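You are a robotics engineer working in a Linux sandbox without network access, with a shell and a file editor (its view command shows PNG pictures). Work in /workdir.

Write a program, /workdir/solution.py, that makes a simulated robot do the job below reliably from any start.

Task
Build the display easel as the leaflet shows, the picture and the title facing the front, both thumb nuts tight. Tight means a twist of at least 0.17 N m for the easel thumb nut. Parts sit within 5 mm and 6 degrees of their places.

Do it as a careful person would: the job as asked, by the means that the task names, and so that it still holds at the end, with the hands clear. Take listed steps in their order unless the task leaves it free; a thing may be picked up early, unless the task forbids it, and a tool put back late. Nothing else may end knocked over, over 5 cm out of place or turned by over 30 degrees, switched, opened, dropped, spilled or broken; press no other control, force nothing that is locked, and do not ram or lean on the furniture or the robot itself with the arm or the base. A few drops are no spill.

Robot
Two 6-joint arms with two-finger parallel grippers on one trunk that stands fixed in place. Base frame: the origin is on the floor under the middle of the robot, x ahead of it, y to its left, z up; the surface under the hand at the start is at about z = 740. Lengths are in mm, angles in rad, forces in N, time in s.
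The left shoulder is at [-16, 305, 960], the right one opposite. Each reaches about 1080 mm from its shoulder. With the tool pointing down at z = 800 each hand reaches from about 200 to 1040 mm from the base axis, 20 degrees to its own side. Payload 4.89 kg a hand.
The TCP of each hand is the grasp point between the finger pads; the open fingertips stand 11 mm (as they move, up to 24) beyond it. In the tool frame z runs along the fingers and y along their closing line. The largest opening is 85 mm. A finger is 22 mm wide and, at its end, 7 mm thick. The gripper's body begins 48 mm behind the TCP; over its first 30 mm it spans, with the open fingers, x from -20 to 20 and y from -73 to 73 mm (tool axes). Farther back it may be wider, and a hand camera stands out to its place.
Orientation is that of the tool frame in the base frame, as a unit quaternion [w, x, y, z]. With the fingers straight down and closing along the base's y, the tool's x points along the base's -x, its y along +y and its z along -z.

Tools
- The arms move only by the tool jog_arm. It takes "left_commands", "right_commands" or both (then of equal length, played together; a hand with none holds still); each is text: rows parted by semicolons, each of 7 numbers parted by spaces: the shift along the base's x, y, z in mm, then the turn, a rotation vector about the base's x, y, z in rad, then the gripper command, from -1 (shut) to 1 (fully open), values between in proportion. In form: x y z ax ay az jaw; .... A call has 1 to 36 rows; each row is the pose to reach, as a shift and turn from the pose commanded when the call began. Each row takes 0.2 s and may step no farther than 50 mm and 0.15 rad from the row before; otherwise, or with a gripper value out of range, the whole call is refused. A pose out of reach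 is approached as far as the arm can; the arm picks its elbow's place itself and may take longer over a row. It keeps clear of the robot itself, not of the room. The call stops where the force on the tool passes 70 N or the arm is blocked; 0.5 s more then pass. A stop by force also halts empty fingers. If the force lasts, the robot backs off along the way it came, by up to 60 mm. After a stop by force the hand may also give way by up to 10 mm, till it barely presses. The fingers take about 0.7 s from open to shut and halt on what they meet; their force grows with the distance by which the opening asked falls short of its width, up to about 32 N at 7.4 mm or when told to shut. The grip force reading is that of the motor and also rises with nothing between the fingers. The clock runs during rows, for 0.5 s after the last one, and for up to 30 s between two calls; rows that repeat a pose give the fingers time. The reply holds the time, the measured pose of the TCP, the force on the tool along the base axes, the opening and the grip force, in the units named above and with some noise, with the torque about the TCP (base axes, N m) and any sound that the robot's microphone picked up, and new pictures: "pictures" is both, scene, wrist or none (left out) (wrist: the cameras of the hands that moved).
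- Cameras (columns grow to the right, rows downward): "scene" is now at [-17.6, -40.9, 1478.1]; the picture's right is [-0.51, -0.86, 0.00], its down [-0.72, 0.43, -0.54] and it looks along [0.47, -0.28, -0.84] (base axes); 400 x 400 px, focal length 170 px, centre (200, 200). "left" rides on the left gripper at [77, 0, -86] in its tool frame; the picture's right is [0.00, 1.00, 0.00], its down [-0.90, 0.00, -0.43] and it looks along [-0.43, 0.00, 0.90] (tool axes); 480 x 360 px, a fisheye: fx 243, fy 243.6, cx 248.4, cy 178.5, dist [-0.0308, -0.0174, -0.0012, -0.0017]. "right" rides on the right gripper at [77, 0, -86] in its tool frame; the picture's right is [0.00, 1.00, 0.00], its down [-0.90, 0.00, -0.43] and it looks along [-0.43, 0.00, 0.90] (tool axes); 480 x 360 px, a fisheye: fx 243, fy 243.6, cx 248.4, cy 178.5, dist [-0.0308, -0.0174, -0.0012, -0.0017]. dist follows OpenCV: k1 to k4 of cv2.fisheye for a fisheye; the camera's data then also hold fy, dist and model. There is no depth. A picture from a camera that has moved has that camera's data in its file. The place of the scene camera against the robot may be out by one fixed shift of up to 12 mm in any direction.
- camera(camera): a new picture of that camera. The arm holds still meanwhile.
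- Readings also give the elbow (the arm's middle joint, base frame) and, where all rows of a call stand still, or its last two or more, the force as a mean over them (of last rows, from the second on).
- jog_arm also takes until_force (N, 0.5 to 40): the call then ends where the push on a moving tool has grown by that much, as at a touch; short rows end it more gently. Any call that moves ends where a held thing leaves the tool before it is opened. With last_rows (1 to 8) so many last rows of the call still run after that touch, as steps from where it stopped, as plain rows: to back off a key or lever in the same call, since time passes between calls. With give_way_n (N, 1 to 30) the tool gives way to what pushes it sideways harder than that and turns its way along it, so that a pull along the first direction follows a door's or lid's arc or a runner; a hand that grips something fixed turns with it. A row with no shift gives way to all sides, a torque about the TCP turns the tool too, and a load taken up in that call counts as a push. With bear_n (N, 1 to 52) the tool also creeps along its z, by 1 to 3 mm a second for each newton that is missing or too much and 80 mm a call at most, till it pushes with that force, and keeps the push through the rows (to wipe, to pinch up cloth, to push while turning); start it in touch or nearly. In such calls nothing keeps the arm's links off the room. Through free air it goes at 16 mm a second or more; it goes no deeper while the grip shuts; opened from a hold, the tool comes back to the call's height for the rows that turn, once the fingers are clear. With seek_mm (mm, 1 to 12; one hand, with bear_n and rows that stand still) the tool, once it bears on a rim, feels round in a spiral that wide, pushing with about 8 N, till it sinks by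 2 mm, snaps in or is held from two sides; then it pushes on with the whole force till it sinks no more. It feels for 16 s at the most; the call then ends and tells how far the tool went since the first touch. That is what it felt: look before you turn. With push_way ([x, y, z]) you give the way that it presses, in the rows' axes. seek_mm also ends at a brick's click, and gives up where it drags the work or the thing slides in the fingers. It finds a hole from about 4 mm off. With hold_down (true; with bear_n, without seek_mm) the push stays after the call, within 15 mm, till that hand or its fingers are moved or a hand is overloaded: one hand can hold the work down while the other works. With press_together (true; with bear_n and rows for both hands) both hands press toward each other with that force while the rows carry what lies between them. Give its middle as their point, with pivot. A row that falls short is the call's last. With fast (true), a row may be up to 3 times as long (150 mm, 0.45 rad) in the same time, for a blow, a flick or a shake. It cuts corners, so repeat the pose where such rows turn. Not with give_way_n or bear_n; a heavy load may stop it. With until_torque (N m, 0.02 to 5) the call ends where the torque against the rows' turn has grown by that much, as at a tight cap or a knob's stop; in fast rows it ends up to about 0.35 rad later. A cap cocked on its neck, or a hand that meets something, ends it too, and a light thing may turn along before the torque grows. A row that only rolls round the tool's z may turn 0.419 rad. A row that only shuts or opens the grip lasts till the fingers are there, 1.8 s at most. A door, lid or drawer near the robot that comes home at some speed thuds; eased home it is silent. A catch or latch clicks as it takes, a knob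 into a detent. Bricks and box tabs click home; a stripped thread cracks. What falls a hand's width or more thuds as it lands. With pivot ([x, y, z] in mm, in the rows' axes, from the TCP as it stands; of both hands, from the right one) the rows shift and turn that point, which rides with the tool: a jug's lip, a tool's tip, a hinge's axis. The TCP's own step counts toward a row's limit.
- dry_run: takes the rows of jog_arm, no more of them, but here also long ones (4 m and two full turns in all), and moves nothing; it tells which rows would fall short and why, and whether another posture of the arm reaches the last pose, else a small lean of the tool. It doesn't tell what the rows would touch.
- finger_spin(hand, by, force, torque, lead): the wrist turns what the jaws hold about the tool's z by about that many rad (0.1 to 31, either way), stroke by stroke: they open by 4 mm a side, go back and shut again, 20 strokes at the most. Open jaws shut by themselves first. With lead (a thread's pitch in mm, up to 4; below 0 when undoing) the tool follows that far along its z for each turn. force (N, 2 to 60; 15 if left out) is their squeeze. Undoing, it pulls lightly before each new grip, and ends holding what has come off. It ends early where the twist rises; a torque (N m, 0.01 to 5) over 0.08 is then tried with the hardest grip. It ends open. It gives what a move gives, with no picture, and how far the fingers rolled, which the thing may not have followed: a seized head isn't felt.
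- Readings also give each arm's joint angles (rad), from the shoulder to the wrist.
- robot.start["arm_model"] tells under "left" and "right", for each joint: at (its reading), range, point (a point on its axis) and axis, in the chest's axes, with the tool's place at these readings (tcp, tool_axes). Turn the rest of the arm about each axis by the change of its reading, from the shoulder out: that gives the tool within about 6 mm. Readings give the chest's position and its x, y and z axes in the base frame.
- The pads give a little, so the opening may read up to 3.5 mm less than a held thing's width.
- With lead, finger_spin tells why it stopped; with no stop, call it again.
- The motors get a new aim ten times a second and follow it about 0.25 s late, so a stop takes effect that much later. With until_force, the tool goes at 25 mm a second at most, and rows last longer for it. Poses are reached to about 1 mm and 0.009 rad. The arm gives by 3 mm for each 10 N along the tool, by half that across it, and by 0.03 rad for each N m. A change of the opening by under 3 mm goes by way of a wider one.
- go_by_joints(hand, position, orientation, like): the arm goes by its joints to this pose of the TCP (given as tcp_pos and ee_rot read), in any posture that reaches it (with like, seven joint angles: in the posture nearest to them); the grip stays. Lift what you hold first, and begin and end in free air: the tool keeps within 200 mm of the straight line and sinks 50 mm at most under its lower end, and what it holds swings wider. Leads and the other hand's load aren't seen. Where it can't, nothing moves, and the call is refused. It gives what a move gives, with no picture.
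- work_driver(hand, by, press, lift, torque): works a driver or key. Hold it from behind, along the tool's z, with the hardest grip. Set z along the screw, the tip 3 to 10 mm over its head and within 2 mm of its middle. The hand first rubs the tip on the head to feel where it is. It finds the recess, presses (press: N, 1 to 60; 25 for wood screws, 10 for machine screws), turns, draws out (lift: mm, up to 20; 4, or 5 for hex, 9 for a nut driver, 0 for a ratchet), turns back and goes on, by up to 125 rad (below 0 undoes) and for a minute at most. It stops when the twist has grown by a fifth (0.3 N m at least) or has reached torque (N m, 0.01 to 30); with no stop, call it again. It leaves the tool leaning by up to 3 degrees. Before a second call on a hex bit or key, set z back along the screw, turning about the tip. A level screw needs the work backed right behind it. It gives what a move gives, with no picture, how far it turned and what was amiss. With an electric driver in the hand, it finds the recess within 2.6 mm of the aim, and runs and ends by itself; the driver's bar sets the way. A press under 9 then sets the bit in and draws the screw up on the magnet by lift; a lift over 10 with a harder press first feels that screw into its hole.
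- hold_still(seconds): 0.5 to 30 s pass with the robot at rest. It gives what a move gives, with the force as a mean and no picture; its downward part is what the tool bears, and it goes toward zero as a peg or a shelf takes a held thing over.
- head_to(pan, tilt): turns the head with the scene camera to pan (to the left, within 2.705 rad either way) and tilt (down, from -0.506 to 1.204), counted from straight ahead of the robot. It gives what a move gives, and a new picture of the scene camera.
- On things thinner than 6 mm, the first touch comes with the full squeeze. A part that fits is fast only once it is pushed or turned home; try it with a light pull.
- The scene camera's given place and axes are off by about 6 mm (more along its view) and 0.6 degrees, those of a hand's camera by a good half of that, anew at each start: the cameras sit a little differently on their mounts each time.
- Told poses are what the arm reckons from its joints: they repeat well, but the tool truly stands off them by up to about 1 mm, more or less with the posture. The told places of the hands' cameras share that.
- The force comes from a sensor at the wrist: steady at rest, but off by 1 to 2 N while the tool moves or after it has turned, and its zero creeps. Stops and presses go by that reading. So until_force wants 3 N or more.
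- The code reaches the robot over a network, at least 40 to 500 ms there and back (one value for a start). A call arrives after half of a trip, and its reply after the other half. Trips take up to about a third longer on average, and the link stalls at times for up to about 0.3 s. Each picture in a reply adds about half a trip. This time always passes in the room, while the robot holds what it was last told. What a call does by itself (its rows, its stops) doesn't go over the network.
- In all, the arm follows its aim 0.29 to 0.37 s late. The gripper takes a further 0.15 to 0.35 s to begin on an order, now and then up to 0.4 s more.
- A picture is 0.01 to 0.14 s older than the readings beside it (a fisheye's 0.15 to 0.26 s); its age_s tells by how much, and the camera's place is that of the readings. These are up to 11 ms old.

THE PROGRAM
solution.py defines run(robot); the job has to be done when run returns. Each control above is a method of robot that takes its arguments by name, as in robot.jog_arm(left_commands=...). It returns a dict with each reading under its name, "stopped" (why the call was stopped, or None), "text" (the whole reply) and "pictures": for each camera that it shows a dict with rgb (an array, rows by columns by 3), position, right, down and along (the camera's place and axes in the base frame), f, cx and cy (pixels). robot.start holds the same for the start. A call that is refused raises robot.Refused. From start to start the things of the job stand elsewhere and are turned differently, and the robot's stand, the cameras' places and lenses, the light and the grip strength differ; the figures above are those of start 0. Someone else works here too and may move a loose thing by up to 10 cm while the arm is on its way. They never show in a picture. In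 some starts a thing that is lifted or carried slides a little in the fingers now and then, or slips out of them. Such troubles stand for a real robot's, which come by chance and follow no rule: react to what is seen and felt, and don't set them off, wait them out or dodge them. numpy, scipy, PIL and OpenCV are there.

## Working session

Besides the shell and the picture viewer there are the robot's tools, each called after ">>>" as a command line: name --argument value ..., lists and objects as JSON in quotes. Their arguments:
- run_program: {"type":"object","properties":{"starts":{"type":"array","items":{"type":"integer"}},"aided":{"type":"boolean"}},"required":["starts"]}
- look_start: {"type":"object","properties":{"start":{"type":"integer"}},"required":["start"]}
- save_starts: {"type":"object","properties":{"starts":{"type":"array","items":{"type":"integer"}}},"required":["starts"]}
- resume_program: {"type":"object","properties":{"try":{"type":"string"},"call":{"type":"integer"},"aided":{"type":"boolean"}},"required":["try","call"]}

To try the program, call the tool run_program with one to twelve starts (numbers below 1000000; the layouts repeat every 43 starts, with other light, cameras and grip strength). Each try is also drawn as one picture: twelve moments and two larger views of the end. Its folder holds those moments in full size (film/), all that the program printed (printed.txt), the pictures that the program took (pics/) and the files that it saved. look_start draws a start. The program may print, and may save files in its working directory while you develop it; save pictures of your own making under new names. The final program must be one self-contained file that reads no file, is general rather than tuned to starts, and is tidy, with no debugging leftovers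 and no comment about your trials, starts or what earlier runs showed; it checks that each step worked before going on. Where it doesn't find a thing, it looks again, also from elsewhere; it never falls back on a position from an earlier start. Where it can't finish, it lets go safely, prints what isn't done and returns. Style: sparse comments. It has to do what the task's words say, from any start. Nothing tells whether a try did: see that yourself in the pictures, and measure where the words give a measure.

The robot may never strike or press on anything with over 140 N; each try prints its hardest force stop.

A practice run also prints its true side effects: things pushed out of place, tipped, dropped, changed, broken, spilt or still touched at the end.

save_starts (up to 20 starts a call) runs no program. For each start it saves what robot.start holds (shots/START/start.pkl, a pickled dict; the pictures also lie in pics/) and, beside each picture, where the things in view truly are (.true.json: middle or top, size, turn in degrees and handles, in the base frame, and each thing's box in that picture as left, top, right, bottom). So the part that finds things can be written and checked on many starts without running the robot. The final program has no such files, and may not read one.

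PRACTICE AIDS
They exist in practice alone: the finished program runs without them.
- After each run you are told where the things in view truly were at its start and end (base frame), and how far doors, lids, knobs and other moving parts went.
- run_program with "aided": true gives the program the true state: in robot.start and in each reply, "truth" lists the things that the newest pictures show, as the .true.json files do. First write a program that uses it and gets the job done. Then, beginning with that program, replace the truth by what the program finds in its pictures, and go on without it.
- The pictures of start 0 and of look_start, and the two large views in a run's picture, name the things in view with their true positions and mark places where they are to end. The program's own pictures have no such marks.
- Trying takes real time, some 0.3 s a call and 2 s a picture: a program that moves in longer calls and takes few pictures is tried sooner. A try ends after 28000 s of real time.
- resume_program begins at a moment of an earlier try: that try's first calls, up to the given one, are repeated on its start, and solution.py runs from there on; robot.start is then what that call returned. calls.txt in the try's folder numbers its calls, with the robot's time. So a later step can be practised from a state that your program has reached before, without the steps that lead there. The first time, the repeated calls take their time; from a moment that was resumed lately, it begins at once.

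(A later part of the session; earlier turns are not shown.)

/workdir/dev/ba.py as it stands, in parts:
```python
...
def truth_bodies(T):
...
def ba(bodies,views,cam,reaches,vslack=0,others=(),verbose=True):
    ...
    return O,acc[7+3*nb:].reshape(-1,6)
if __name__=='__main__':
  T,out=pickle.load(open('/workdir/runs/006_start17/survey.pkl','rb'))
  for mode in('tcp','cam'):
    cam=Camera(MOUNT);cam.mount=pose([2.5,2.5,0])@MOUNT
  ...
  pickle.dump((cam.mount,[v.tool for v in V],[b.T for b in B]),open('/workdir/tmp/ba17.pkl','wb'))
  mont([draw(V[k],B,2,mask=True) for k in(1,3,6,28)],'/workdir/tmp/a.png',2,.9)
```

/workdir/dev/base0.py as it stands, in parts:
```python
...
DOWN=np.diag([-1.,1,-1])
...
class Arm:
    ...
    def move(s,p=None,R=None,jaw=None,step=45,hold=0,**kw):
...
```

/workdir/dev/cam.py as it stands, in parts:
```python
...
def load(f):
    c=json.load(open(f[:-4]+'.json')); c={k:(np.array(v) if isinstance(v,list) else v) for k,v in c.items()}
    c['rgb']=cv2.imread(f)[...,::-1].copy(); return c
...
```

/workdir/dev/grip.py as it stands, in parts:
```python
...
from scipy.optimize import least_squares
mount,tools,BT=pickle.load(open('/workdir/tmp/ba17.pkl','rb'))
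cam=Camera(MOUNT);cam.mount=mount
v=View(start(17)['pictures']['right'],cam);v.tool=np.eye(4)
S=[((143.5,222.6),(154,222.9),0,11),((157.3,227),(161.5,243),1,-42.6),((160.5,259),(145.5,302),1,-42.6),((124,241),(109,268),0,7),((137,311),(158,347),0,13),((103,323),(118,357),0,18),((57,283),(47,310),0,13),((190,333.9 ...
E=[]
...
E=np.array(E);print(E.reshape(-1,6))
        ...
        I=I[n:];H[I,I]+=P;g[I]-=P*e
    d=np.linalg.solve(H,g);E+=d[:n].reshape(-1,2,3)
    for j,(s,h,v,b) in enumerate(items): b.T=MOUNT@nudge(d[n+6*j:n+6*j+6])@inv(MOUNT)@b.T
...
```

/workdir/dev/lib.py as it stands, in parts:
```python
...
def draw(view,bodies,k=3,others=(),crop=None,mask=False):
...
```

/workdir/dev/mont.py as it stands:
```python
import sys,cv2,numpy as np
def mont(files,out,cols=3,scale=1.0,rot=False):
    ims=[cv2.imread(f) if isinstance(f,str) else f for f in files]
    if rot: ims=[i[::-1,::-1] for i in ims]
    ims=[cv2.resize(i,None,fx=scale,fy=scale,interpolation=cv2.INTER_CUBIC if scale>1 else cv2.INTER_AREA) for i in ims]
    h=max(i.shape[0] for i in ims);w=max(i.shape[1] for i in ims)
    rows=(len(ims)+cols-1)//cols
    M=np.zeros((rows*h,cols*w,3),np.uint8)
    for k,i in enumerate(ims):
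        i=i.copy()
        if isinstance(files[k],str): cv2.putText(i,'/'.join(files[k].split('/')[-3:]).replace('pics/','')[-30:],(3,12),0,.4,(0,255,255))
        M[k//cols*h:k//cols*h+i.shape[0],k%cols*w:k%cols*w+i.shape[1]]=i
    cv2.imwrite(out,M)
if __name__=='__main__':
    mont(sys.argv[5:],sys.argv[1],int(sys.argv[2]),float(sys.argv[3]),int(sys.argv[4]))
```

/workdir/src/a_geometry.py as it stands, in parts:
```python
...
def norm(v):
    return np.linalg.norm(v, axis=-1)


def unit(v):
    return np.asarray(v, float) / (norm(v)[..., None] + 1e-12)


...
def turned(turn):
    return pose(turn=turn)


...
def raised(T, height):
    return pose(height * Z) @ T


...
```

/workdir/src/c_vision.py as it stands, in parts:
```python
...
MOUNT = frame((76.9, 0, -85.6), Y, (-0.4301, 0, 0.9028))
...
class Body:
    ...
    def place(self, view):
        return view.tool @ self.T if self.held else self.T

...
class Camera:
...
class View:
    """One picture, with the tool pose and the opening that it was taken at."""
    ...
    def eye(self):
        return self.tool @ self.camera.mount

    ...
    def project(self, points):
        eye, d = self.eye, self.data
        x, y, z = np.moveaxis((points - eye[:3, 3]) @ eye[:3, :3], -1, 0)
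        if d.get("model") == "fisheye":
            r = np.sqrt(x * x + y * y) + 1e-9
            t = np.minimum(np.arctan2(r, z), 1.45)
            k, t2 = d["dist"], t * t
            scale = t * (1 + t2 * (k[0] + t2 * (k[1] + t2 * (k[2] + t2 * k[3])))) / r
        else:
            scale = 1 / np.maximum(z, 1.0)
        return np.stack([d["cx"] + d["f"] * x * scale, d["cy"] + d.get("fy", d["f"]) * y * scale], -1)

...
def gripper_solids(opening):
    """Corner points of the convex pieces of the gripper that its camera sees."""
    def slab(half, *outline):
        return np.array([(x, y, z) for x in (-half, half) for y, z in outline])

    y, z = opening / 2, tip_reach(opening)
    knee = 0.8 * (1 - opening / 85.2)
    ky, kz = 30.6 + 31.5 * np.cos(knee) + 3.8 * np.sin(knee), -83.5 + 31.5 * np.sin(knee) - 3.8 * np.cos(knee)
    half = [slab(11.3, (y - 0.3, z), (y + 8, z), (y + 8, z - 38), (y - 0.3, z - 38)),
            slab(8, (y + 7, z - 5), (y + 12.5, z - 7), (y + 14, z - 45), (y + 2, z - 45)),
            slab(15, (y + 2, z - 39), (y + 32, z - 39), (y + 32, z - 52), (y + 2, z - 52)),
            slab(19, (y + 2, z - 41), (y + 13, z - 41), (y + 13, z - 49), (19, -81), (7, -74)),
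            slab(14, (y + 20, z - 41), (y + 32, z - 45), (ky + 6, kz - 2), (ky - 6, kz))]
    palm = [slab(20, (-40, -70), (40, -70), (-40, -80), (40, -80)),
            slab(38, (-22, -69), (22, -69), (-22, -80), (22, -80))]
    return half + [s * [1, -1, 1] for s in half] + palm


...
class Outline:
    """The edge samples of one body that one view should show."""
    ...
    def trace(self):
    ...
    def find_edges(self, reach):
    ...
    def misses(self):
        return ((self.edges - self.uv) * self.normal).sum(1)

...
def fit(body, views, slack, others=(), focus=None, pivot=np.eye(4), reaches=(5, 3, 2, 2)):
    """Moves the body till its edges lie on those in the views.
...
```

```bash
cd /workdir && python3 - <<'E'
import re
p='src/c_vision.py';s=open(p).read()
s=s.replace('''        return np.stack([d["cx"] + d["f"] * x * scale, d["cy"] + d.get("fy", d["f"]) * y * scale], -1)''','''        return np.stack([d["cx"] + d["f"] * x * scale, d["cy"] + d.get("fy", d["f"]) * y * scale], -1) - 0.5''')
s=s.replace('''    palm = [slab(20, (-40, -70), (40, -70), (-40, -80), (40, -80)),
            slab(38, (-22, -69), (22, -69), (-22, -80), (22, -80))]
    return half + [s * [1, -1, 1] for s in half] + palm''','''    palm = slab(30, (-10, -57.5), (10, -57.5), (-22, -66), (22, -66), (-22, -80), (22, -80))
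    return half + [s * [1, -1, 1] for s in half] + [palm]''')
s=s.replace("slab(15, (y + 2, z - 39), (y + 32, z - 39), (y + 32, z - 52), (y + 2, z - 52))","slab(10, (y + 2, z - 42), (y + 28, z - 45), (y + 28, z - 56), (y + 2, z - 52))")
s=s.replace("slab(19, (y + 2, z - 41), (y + 13, z - 41), (y + 13, z - 49), (19, -81), (7, -74))","slab(16, (y + 2, z - 41), (y + 12, z - 41), (y + 13, z - 50), (20, -81), (7, -73))")
s=s.replace("slab(14, (y + 20, z - 41), (y + 32, z - 45),","slab(14, (y + 19, z - 46), (y + 32, z - 48),")
open(p,'w').write(s)
p='dev/ba.py';s=open(p).read();s=s.replace("for mode in('tcp','cam')","for mode in('cam','tcp')");open(p,'w').write(s)
p='dev/grip.py';s=open(p).read();s=s.replace("    d=np.linalg.solve(H,g);E+=","    for i in(7,10,13,16): H[i,i]+=1e3;g[i]+=1e3*(-42.6-E.ravel()[i])\n    d=np.linalg.solve(H,g);E+=");open(p,'w').write(s)
E
cd dev; python3 ba.py; python3 grip.py | tail -15
cat > dims.py <<'E'
from lib import *
from ba import truth_bodies
def edge_report(pairs,minw=6):
    "pairs: list of (body,views,others) of one shape"
    sh=pairs[0][0].shape;S=sh.samples
    key=np.round(np.c_[S[:,3:12],S[:,:3]-S[:,3:6]*(S[:,:3]*S[:,3:6]).sum(1)[:,None]],2)+0.
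    u,first,ids=np.unique(key,axis=0,return_index=True,return_inverse=True)
    H=np.zeros((len(u),3,3));g=np.zeros((len(u),3));W=np.zeros(len(u))
    for b,V,others in pairs:
      for v in V:
        o=Outline(b,v,others)
        if not len(o.points): continue
        o.find_edges(3);m=o.misses();w=o.weights*o.sharp/(1+(m/2)**2)**1.5
        gl=o.gradient@b.place(v)[:3,:3]
        for p,gi,mi,wi in zip(o.points,gl,m,w):
            k=ids[np.argmin(norm(S[:,:3]-p))];H[k]+=wi*np.outer(gi,gi);g[k]+=wi*gi*mi;W[k]+=wi
    print(sh.name)
    for k in np.argsort(first):
        if W[k]>minw: print('  ',S[ids==k,:3].mean(0),'t',np.argmax(abs(u[k,:3])),'d',np.linalg.solve(H[k]+np.eye(3)*np.trace(H[k])*.02,g[k]),'w%.0f'%W[k])
def radial_report(pairs,rings):
    for (r,z,x0) in rings:
        a=c=0
        for b,V,others in pairs:
          for v in V:
            o=Outline(b,v,others,lambda p:(abs(np.hypot(abs(p[:,0])-x0,p[:,1])-r)<.5)&(p[:,2]>z[0])&(p[:,2]<z[1]))
            if not len(o.points): continue
            o.find_edges(3);m=o.misses();w=o.weights*o.sharp/(1+(m/2)**2)**1.5
            j=((o.gradient@b.place(v)[:3,:3])*unit((o.points-np.sign(o.points[:,:1])*X*x0)*[1,1,0])).sum(1);a+=(w*j*m).sum();c+=(w*j*j).sum()
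        print(pairs[0][0].shape.name,'ring',r,z,'dia %.2f'%(2*(r+a/(c+1e-9))))
if __name__=='__main__':
    T,out=pickle.load(open('/workdir/runs/006_start17/survey.pkl','rb'))
    mount,tools,BT=pickle.load(open('/workdir/tmp/ba17.pkl','rb'));cam=Camera(MOUNT);cam.mount=mount
    K=[k for k,(t,r) in enumerate(out) if not r['stopped'] and 'reach' not in r['text']]
    V={k:View(out[k][1]['pictures']['right'],cam,85.2) for k in K}
    for k,t in zip(K,tools): V[k].tool=raised(t,740-BT[0][2,3])
    B=truth_bodies(T);B2=truth_bodies(out[27][1]['truth']);P={}
    for b,ks,O in [(b,[k for k in K if k<17 or b.shape not in(LEDGE,CLAMP,TITLE)],B) for b in B]+[(b,[k for k in K if k>=27],B2) for b in B2 if b.shape in(TITLE,LEDGE,CLAMP)]:
        if b.shape is TITLE: b.T=b.T@turned(Z*np.pi)
        vs=[V[k] for k in ks if norm(V[k].eye[:3,3]-b.middle)<260]
        if not vs: continue
        fit(b,vs,[3,3,3,0,0,.1] if b.shape is not POST else [3,3,3,0,.1,0],O);P.setdefault(b.shape,[]).append((b,vs,O))
        print(b.shape.name,b.middle,'%.2f'%b.match,end='; ')
    print()
    for s in(PLINTH,POST,PEG,TITLE): edge_report(P[s],8)
    radial_report(P[NUT],[(12.25,(13.9,15),0),(12.25,(1,13),0),(3,(13,15),0)]);radial_report(P[WASHER],[(11,(5.9,7),0),(3.3,(5,7),0)]);radial_report(P[POST],[(2.5,(212,236),0)]);radial_report(P[RAIL],[(4,(11,13),88)])
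    mont([draw(V[k],[P[s][i][0]],7,crop=310) for k,s,i in((8,PEG,0),(9,PEG,0),(28,TITLE,1),(6,POST,0),(30,NUT,0),(14,TITLE,0))],'/workdir/tmp/a.png',3,.8)
E
python3 dims.py
```

```text
mad 0.307 in1 0.865 mount [ 78.1    2.54 -81.59] [ 0.03  0.29 -0.15] dz 739.34
mad 0.295 in1 0.873 mount [ 78.07   2.68 -82.18] [ 0.01  0.28 -0.11] dz 739.47
mad 0.211 in1 0.890 mount [ 78.06   2.75 -82.4 ] [ 0.    0.24 -0.13] dz 739.50
[0.17 0.25 0.24] [0.02 0.01 0.01]
match [0.68 0.69 0.71 0.72 0.72 0.72 0.72 0.72 0.72 0.73]
0.3396484248698254 0.16685646537587318 0.14748241622915356 0.14279682503687036 0.14090338522939752 0.13810982024612556 0.13696251872690948 0.1350486729450544 
[[ 10.27 -48.66   8.9    9.72 -42.95   9.39]
 [  6.82 -42.6   10.85  -3.92 -42.6   10.79]
 [-10.53 -42.6    3.92 -10.57 -42.6  -24.79]
 [  7.02 -56.06  -3.08   7.21 -56.   -22.08]
 [ 12.93 -32.97 -44.68  13.56 -22.85 -56.57]
 [ 17.1  -39.89 -55.16  16.71 -31.4  -65.22]
 [ 11.42 -74.4  -42.67  10.9  -73.   -57.85]
 [ 25.18 -10.36 -56.36  24.01  -5.92 -55.76]
 [ 28.25  -4.23 -58.33  25.32  -0.36 -57.95]
 [  7.26 -66.89 -33.38   7.21 -61.4  -31.32]]
[ 2.56 -2.42  2.46  0.02  0.25 -0.12] [ 2.75 -2.42  2.4   0.    0.24 -0.13]
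[ 0.39 -0.09 -0.33 -0.01  0.04  0.05] [1.84 2.23 4.27 0.22 0.21 0.19] [ 5.44  5.81 11.29  0.59  0.6   0.52]
[0.32 1.86 2.63 3.2  3.77 4.36 4.87 5.29 5.61 6.21 7.18 8.62] [0.04 0.15 0.21 0.25 0.27 0.31 0.32 0.35 0.4  0.45 0.52 0.63]
plinth [ 564.7  -290.9   754.87] 0.83; post [ 476.28 -136.2   748.12] 0.90; peg [ 365.16 -199.38  744.85] 0.81; washer [ 662.1  -260.32  743.06] 0.93; post [538.97 -95.04 748.18] 0.92; peg [529.18  16.   744.85] 0.82; washer [ 441.55 -334.43  743.08] 0.95; ledge [ 504.12 -496.08  748.18] 0.97; picture [648.78 -36.02 795.89] 0.85; clamp bar [ 521. -580.  748.] 0.00; head rail [ 574.14 -660.09  745.96] 0.97; title block [ 457.52 -272.48  750.3 ] 0.31; thumb nut [ 400.19 -392.47  747.12] 0.76; thumb nut [ 447.84 -403.79  747.11] 0.77; picture block [648.83 -35.96 749.04] 0.98; ledge [ 622.26 -479.36  747.5 ] 1.00; title block [ 455.62 -272.44  748.39] 0.58; 
plinth
   [115. -55.  15.] t 2 d [-0.13  0.11 -0.  ] w23
   [115.  -0.  30.] t 1 d [-0.03 -0.    0.1 ] w254
   [ 0. 55.  0.] t 0 d [-0.   -1.13  0.46] w10
   [ 0. 55. 30.] t 0 d [-0.  -0.1 -0. ] w566
   [-115.   55.   15.] t 2 d [ 0.35 -0.34  0.  ] w10
   [-115.    0.    0.] t 1 d [ 0.84 -0.    0.24] w47
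   [-115.    0.   30.] t 1 d [-0.07 -0.    0.05] w329
   [-115.  -55.   15.] t 2 d [ 0.43  0.19 -0.  ] w35
   [ -0. -55.   0.] t 0 d [ 0.   -0.25  1.57] w149
   [ -0. -55.  30.] t 0 d [-0.    0.14  0.04] w742
   [ 33. -36.  30.] t 1 d [-0.02 -0.   -0.08] w49
   [  0. -26.  30.] t 0 d [ 0.   -0.02 -0.1 ] w219
   [-33. -36.  30.] t 1 d [-0.14  0.    0.03] w60
   [ -0. -46.  30.] t 0 d [-0.   -0.48 -0.27] w170
   [-79.7  10.   30. ] t 1 d [-0.1   0.   -0.03] w40
   [ 0.  18.3 30. ] t 0 d [0.   0.21 0.03] w65
   [-96.3  10.   30. ] t 1 d [ 0.   -0.    0.28] w46
   [-0.   1.7 30. ] t 0 d [-0.    0.03 -0.01] w78
   [96.3 10.  30. ] t 1 d [ 0.08 -0.    0.09] w35
   [79.7 10.  30. ] t 1 d [-0.    0.    0.18] w32
post
   [  8.   -8.  105.5] t 2 d [0.07 0.06 0.  ] w934
   [ 8.  -0.   2.5] t 1 d [-0.01 -0.    0.33] w10
   [  8.   -0.  208.5] t 1 d [-0.88 -0.    0.47] w21
   [  8.    8.  105.5] t 2 d [-0.01  0.14 -0.  ] w545
   [0.  8.  2.5] t 0 d [-0.    0.2   0.01] w17
   [ -8.    8.  105.5] t 2 d [0.41 0.82 0.  ] w39
   [-8.   0.   2.5] t 1 d [0.08 0.   0.13] w13
   [ -8.   -8.  105.5] t 2 d [-0.1   0.02  0.  ] w956
   [-0.  -8.   2.5] t 0 d [-0.   -0.79  0.33] w36
   [ -0.   -8.  208.5] t 0 d [0.   0.89 0.57] w61
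   [  2.52   0.   224.  ] t 2 d [ 0.1  -0.09  0.  ] w21
   [  2.44   0.65 224.  ] t 2 d [-0.06 -1.1  -0.  ] w13
   [  1.78   1.78 224.  ] t 2 d [ 0.34 -0.41 -0.  ] w13
   [  1.26   2.18 224.  ] t 2 d [-0.6  0.6 -0. ] w17
   [ -2.52   0.   224.  ] t 2 d [ 0.09  0.33 -0.  ] w25
   [ -2.44  -0.65 224.  ] t 2 d [-0.33 -0.29  0.  ] w11
   [ -2.18  -1.26 224.  ] t 2 d [ 0.1  -0.12  0.  ] w10
   [ -1.26  -2.18 224.  ] t 2 d [-0.35 -0.3  -0.  ] w20
   [ 3.3 -8.  52. ] t 2 d [-0.05  0.03  0.  ] w43
   [ 0.  -8.  57.3] t 0 d [-0.    0.11 -0.13] w20
   [-3.3 -8.  52. ] t 2 d [-0.11  0.02 -0.  ] w42
   [-0.  -8.  46.7] t 0 d [ 0.   0.1 -0.2] w19
peg
   [ 10. -18.   5.] t 2 d [-0.13  0.16 -0.  ] w14
   [10. -9.  0.] t 1 d [-0.37  0.    0.11] w27
   [10. -9. 10.] t 1 d [-0.12  0.   -0.35] w71
   [10.  0.  5.] t 2 d [-0.22 -0.5  -0.  ] w13
   [0. 0. 0.] t 0 d [ 0.   -0.42  0.21] w20
   [ 0.  0. 10.] t 0 d [ 0.   -0.19 -0.17] w74
   [-10.   0.   5.] t 2 d [ 0.18 -0.5  -0.  ] w12
   [-10.  -9.   0.] t 1 d [0.35 0.   0.4 ] w9
   [-10.  -9.  10.] t 1 d [ 0.27 -0.   -0.19] w72
   [-10. -18.   5.] t 2 d [0.34 0.12 0.  ] w14
   [ -0. -18.   0.] t 0 d [0.   0.25 0.27] w33
   [ -0. -18.  10.] t 0 d [0.   0.26 0.28] w91
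   [ 3. 12.  0.] t 1 d [-0.09  0.   -0.31] w26
   [ 3. 12. 10.] t 1 d [ 0.06 -0.    0.08] w90
   [ 2.25 26.   10.  ] t 1 d [ 0.08  0.03 -0.32] w11
   [-2.25 26.   10.  ] t 1 d [-0.05  0.02 -0.6 ] w12
   [-3. 12.  0.] t 1 d [ 0.45 -0.   -0.34] w16
   [-3. 12. 10.] t 1 d [-0.12  0.    0.01] w74
   [-0.  0. 10.] t 0 d [-0.   -0.22 -0.39] w19
title block
   [-0.  9.  0.] t 0 d [-0.   -0.08  0.12] w118
   [-32.   9.  10.] t 2 d [-0.48  0.7  -0.  ] w21
   [32.  9. 10.] t 2 d [ 0.11 -0.22  0.  ] w42
   [-0.  9. 20.] t 0 d [-0.    0.21 -0.58] w96
   [-32.   6.  20.] t 1 d [-0.87 -0.   -0.37] w11
   [32.  6. 20.] t 1 d [-0.81 -0.   -0.2 ] w13
   [-0.  3. 20.] t 0 d [-0.   -0.07 -0.19] w181
   [-32.   -3.   12.5] t 2 d [-0.26 -0.29  0.23] w24
   [32.  -3.  12.5] t 2 d [-0.07 -0.09  0.07] w26
   [-0. -9.  5.] t 0 d [ 0.   -0.24  1.26] w30
   [-0. -9.  0.] t 0 d [0.   0.13 0.09] w68
   [-32.  -0.   0.] t 1 d [-0.26  0.    0.78] w38
   [32. -0.  0.] t 1 d [-0.07  0.   -0.21] w41
thumb nut ring 12.25 (13.9, 15) dia 24.57
thumb nut ring 12.25 (1, 13) dia 23.67
thumb nut ring 3 (13, 15) dia 6.18
washer ring 11 (5.9, 7) dia 22.07
washer ring 3.3 (5, 7) dia 6.45
post ring 2.5 (212, 236) dia 5.10
head rail ring 4 (11, 13) dia 7.88Traceback (most recent call last):
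  File "/workdir/dev/dims.py", line 46, in <module>
    mont([draw(V[k],[P[s][i][0]],7,crop=310) for k,s,i in((8,PEG,0),(9,PEG,0),(28,TITLE,1),(6,POST,0),(30,NUT,0),(14,TITLE,0))],'/workdir/tmp/a.png',3,.8)
               ~^^^
KeyError: 30
```

View /workdir/tmp/a.png

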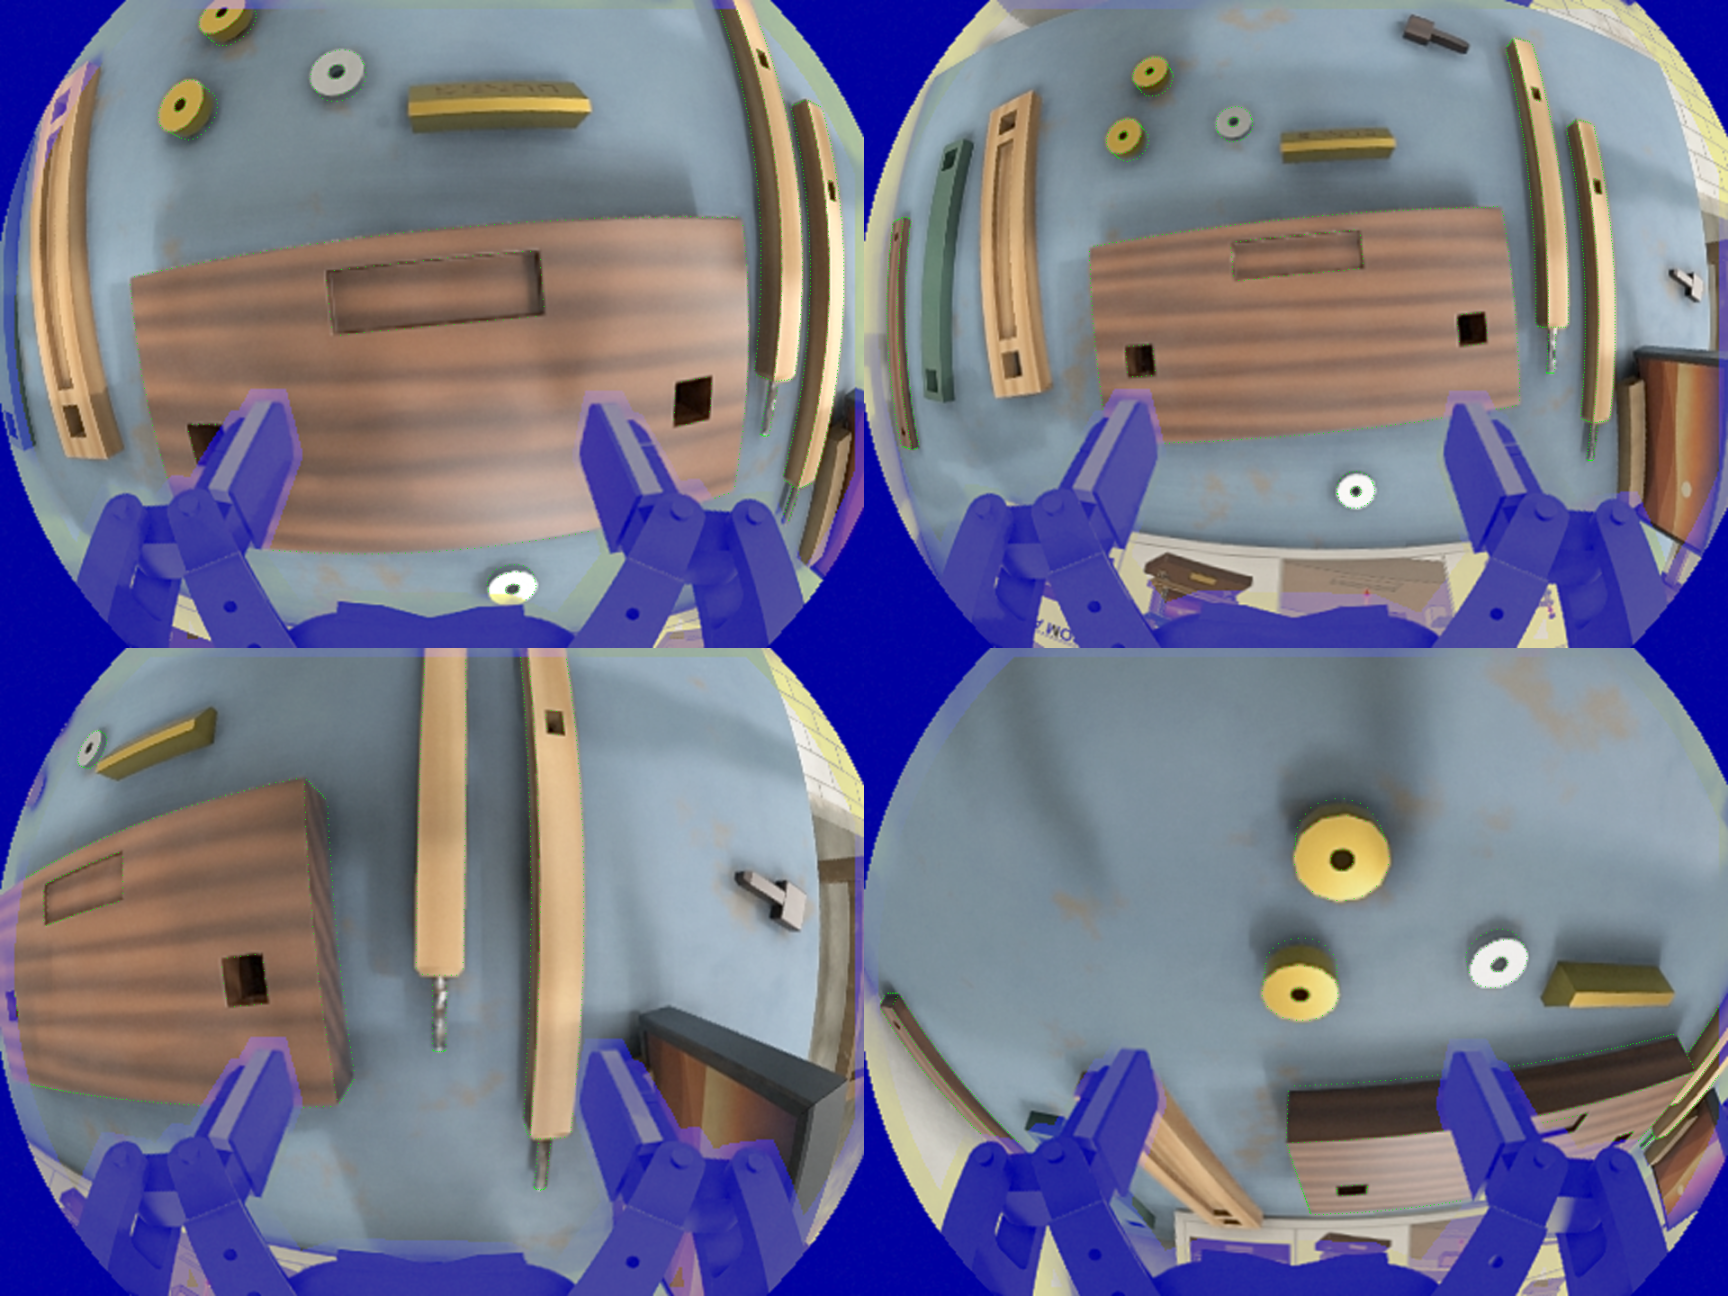

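```bash
cd /workdir && cat dev/base0.py > solution.py; cat >> solution.py <<'E'
def run(robot):
    L,A=Arm(robot,'left'),Arm(robot,'right')
    out=[]
    L.move([500,300,1050],DOWN)
    A.move([600,-300,1000],DOWN,hold=3)
    def step(d,**k):
        A.move(A.p+d,**k); out.append((d,A.p.copy(),A.r))
    for d,n in(([0,.2,0],14),([0,-.2,0],14),([.2,0,0],14),([0,0,-2],14),([0,0,0],3)):
        for i in range(n): step(np.array(d))
    pickle.dump(out,open('steps.pkl','wb'))
    r=robot.dry_run(right_commands='-400 -100 -200 0 0 0 1');print(r['text'][-500:],[k for k in r])
E
```

```text
(no output)
```

>>> run_program --starts '[17]' --aided true

```text
start 17: the program ran to its end; ended at 60 s after 62 calls; force stops 0; side effects: none; picture: runs/008_start17/film.png
truly, at the start (base frame, mm): weighted easel plinth middle [565.0, -291.0, 755.0], turned -84.0 degrees; easel post middle [476.0, -136.0, 748.0], turned -91.0 degrees; tusk peg middle [365.0, -200.0, 745.0], turned -19.0 degrees; thick washer middle [662.0, -260.0, 743.0], turned -72.0 degrees; easel post middle [539.0, -95.0, 748.0], turned -90.0 degrees; tusk peg middle [529.0, 16.0, 745.0], turned 163.0 degrees; thick washer middle [442.0, -334.0, 743.0], turned -171.0 degrees; wide picture ledge middle [504.0, -495.0, 748.0], turned 9.0 degrees; display picture middle [649.0, -36.0, 796.0], turned 13.0 degrees; clamp bar middle [521.0, -580.0, 748.0], turned -1.0 degrees; head rail middle [575.0, -659.0, 746.0], turned 3.0 degrees; sloped title block middle [458.0, -272.0, 750.0], turned -85.0 degrees; easel thumb nut middle [400.0, -392.0, 747.0], turned 86.0 degrees; easel thumb nut middle [448.0, -403.0, 747.0], turned -121.0 degrees; grooved picture block middle [649.0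, -36.0, 749.0], turned 13.0 degrees; easel leaflet middle [799.0, -306.0, 873.0], turned -91.0 degrees
truly, at the end (base frame, mm): weighted easel plinth middle [565.0, -291.0, 755.0], turned -84.0 degrees; easel post middle [476.0, -136.0, 748.0], turned -91.0 degrees; tusk peg middle [365.0, -200.0, 745.0], turned -19.0 degrees; thick washer middle [662.0, -260.0, 743.0], turned -72.0 degrees; easel post middle [539.0, -95.0, 748.0], turned -90.0 degrees; tusk peg middle [529.0, 16.0, 745.0], turned 163.0 degrees; thick washer middle [442.0, -334.0, 743.0], turned -171.0 degrees; wide picture ledge middle [504.0, -495.0, 748.0], turned 9.0 degrees; display picture middle [649.0, -36.0, 796.0], turned 13.0 degrees; clamp bar middle [521.0, -580.0, 748.0], turned -1.0 degrees; head rail middle [575.0, -659.0, 746.0], turned 3.0 degrees; sloped title block middle [458.0, -272.0, 750.0], turned -85.0 degrees; easel thumb nut middle [400.0, -392.0, 747.0], turned 86.0 degrees; easel thumb nut middle [448.0, -403.0, 747.0], turned -121.0 degrees; easel leaflet middle [799.0, -306.0, 873.0], turned -91.0 degrees; grooved picture block middle [649.0, -36.0, 749.0], turned 13.0 degrees
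right hand would fall short: row 1 (row 1: the arm would meet the robot's body; short by 119.0 mm and 0.0 rad; no clear posture reaches the last pose from here; it does with the tool turned by [-0.192, 0.192, 0.0] rad about the base axes) ['stopped', 'text', 'right hand would fall short', 'truth', 'pictures']
```

```bash
cd /workdir && python3 - <<'E'
import pickle,numpy as np,glob
np.set_printoptions(suppress=True,precision=1,linewidth=150)
for d,p,r in pickle.load(open(sorted(glob.glob('runs/*/steps.pkl'))[-1],'rb')):
    print(p-[600,-300,1000],np.array(r['right_tcp_pos'])-p,[int(round(q*1000))%100 for q in r['right_joint angles']])
E
```

```text
[0.  0.2 0. ] [-0.4  0.  -0.4] [74, 64, 0, 65, 29, 69, 72]
[0.  0.4 0. ] [-0.4 -0.2 -0.5] [74, 64, 0, 65, 29, 69, 72]
[0.  0.6 0. ] [-0.4 -0.4 -0.5] [74, 64, 0, 65, 29, 69, 72]
[0.  0.8 0. ] [-0.3 -0.6 -0.4] [74, 64, 0, 65, 29, 69, 72]
[0. 1. 0.] [ 0.1  0.1 -0.4] [76, 66, 0, 63, 27, 71, 74]
[0.  1.2 0. ] [ 0.1 -0.2 -0.4] [76, 66, 0, 63, 27, 69, 74]
[0.  1.4 0. ] [ 0.1 -0.4 -0.4] [76, 66, 0, 63, 27, 69, 74]
[0.  1.6 0. ] [ 0.1 -0.6 -0.4] [76, 66, 0, 63, 27, 69, 74]
[0.  1.8 0. ] [ 0.1 -0.8 -0.4] [76, 66, 0, 63, 27, 69, 74]
[0. 2. 0.] [ 0.1 -1.  -0.4] [76, 66, 0, 63, 27, 69, 74]
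[0.  2.2 0. ] [-0.3  0.  -0.2] [77, 66, 0, 63, 27, 69, 77]
[0.  2.4 0. ] [-0.3 -0.1 -0.3] [77, 66, 0, 63, 27, 69, 77]
[0.  2.6 0. ] [-0.3 -0.3 -0.3] [77, 66, 0, 63, 27, 69, 77]
[0.  2.8 0. ] [-0.3 -0.5 -0.3] [77, 66, 0, 63, 27, 69, 77]
[0.  2.6 0. ] [-0.3 -0.3 -0.3] [77, 66, 0, 63, 27, 69, 77]
[0.  2.4 0. ] [-0.3 -0.1 -0.3] [77, 66, 0, 63, 27, 69, 77]
[0.  2.2 0. ] [-0.3  0.1 -0.3] [77, 66, 0, 63, 27, 69, 77]
[0. 2. 0.] [-0.3  0.3 -0.3] [77, 66, 0, 63, 27, 69, 77]
[0.  1.8 0. ] [-0.8 -0.3 -0.3] [76, 64, 0, 65, 29, 69, 76]
[0.  1.6 0. ] [-0.8 -0.1 -0.3] [76, 64, 0, 65, 29, 69, 76]
[0.  1.4 0. ] [-0.8  0.1 -0.3] [76, 64, 0, 65, 29, 69, 76]
[0.  1.2 0. ] [ 0.1 -0.1 -0.6] [76, 66, 0, 63, 27, 69, 74]
[0. 1. 0.] [ 0.1  0.1 -0.6] [76, 66, 0, 63, 27, 69, 74]
[0.  0.8 0. ] [-0.4 -0.4 -0.4] [74, 64, 0, 65, 29, 69, 72]
[0.  0.6 0. ] [-0.4 -0.1 -0.4] [74, 64, 0, 65, 27, 69, 72]
[0.  0.4 0. ] [-0.4  0.  -0.4] [74, 64, 0, 65, 27, 69, 72]
[0.  0.2 0. ] [-0.4  0.2 -0.4] [74, 64, 0, 65, 27, 69, 72]
[0. 0. 0.] [-0.4  0.4 -0.4] [74, 64, 0, 65, 27, 69, 72]
[0.2 0.  0. ] [-0.6  0.4 -0.4] [74, 64, 0, 65, 27, 69, 72]
[0.4 0.  0. ] [-0.8  0.5 -0.4] [74, 64, 0, 65, 27, 69, 72]
[0.6 0.  0. ] [-0.  -0.3 -0.4] [74, 66, 0, 63, 27, 69, 72]
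[0.8 0.  0. ] [-0.2 -0.3 -0.3] [74, 66, 0, 63, 27, 69, 72]
[1. 0. 0.] [-0.4 -0.3 -0.4] [74, 66, 0, 63, 27, 69, 72]
[1.2 0.  0. ] [-0.6 -0.3 -0.3] [74, 66, 0, 63, 27, 69, 72]
[1.4 0.  0. ] [-0.8 -0.3 -0.3] [74, 66, 0, 63, 27, 69, 72]
[1.6 0.  0. ] [-0.2 -0.7 -0.5] [72, 68, 0, 59, 27, 69, 72]
[1.8 0.  0. ] [-0.5 -0.5 -0.4] [72, 68, 0, 61, 27, 69, 72]
[2. 0. 0.] [-0.7 -0.6 -0.4] [72, 68, 0, 61, 27, 69, 72]
[2.2 0.  0. ] [-0.9 -0.6 -0.4] [72, 68, 0, 61, 27, 69, 72]
[2.4 0.  0. ] [ 0.2  0.1 -0.2] [74, 71, 0, 56, 25, 71, 72]
[2.6 0.  0. ] [-0.2  0.   0. ] [74, 71, 0, 58, 25, 69, 72]
[2.8 0.  0. ] [-0.4  0.   0. ] [74, 71, 0, 58, 25, 69, 72]
[ 2.8  0.  -2. ] [-0.5 -0.1  0. ] [74, 73, 0, 61, 30, 69, 72]
[ 2.8  0.  -4. ] [-0.2 -0.1 -0.1] [74, 75, 0, 65, 36, 69, 72]
[ 2.8  0.  -6. ] [-0.6 -0.1 -0.2] [74, 76, 0, 68, 41, 69, 72]
[ 2.8  0.  -8. ] [-0.5  0.1 -0.1] [74, 78, 0, 72, 46, 69, 72]
[  2.8   0.  -10. ] [-0.4  0.1 -0.6] [74, 80, 0, 75, 51, 69, 72]
[  2.8   0.  -12. ] [-0.4 -0.1 -0.3] [74, 82, 0, 77, 57, 69, 72]
[  2.8   0.  -14. ] [-0.3  0.1 -0.2] [74, 83, 0, 80, 62, 69, 72]
[  2.8   0.  -16. ] [-0.4 -0.1  0.1] [74, 85, 0, 84, 67, 69, 72]
[  2.8   0.  -18. ] [-0.3  0.2 -0.3] [74, 87, 0, 87, 72, 69, 72]
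[  2.8   0.  -20. ] [-0.5  0.2 -0.1] [74, 88, 0, 91, 76, 69, 72]
[  2.8   0.  -22. ] [-0.4  0.  -0.1] [74, 90, 0, 94, 83, 69, 72]
[  2.8   0.  -24. ] [-0.4  0.3  0.1] [74, 92, 0, 96, 88, 69, 72]
[  2.8   0.  -26. ] [-0.6  0.3 -0.3] [74, 94, 0, 99, 93, 69, 72]
[  2.8   0.  -28. ] [-0.7  0.2 -0.2] [74, 95, 0, 3, 98, 69, 72]
[  2.8   0.  -28. ] [-0.7  0.2 -0.2] [74, 95, 0, 3, 98, 69, 72]
[  2.8   0.  -28. ] [-0.7  0.2 -0.2] [74, 95, 0, 3, 98, 69, 72]
[  2.8   0.  -28. ] [-0.7  0.2 -0.2] [74, 95, 0, 3, 98, 69, 72]
```

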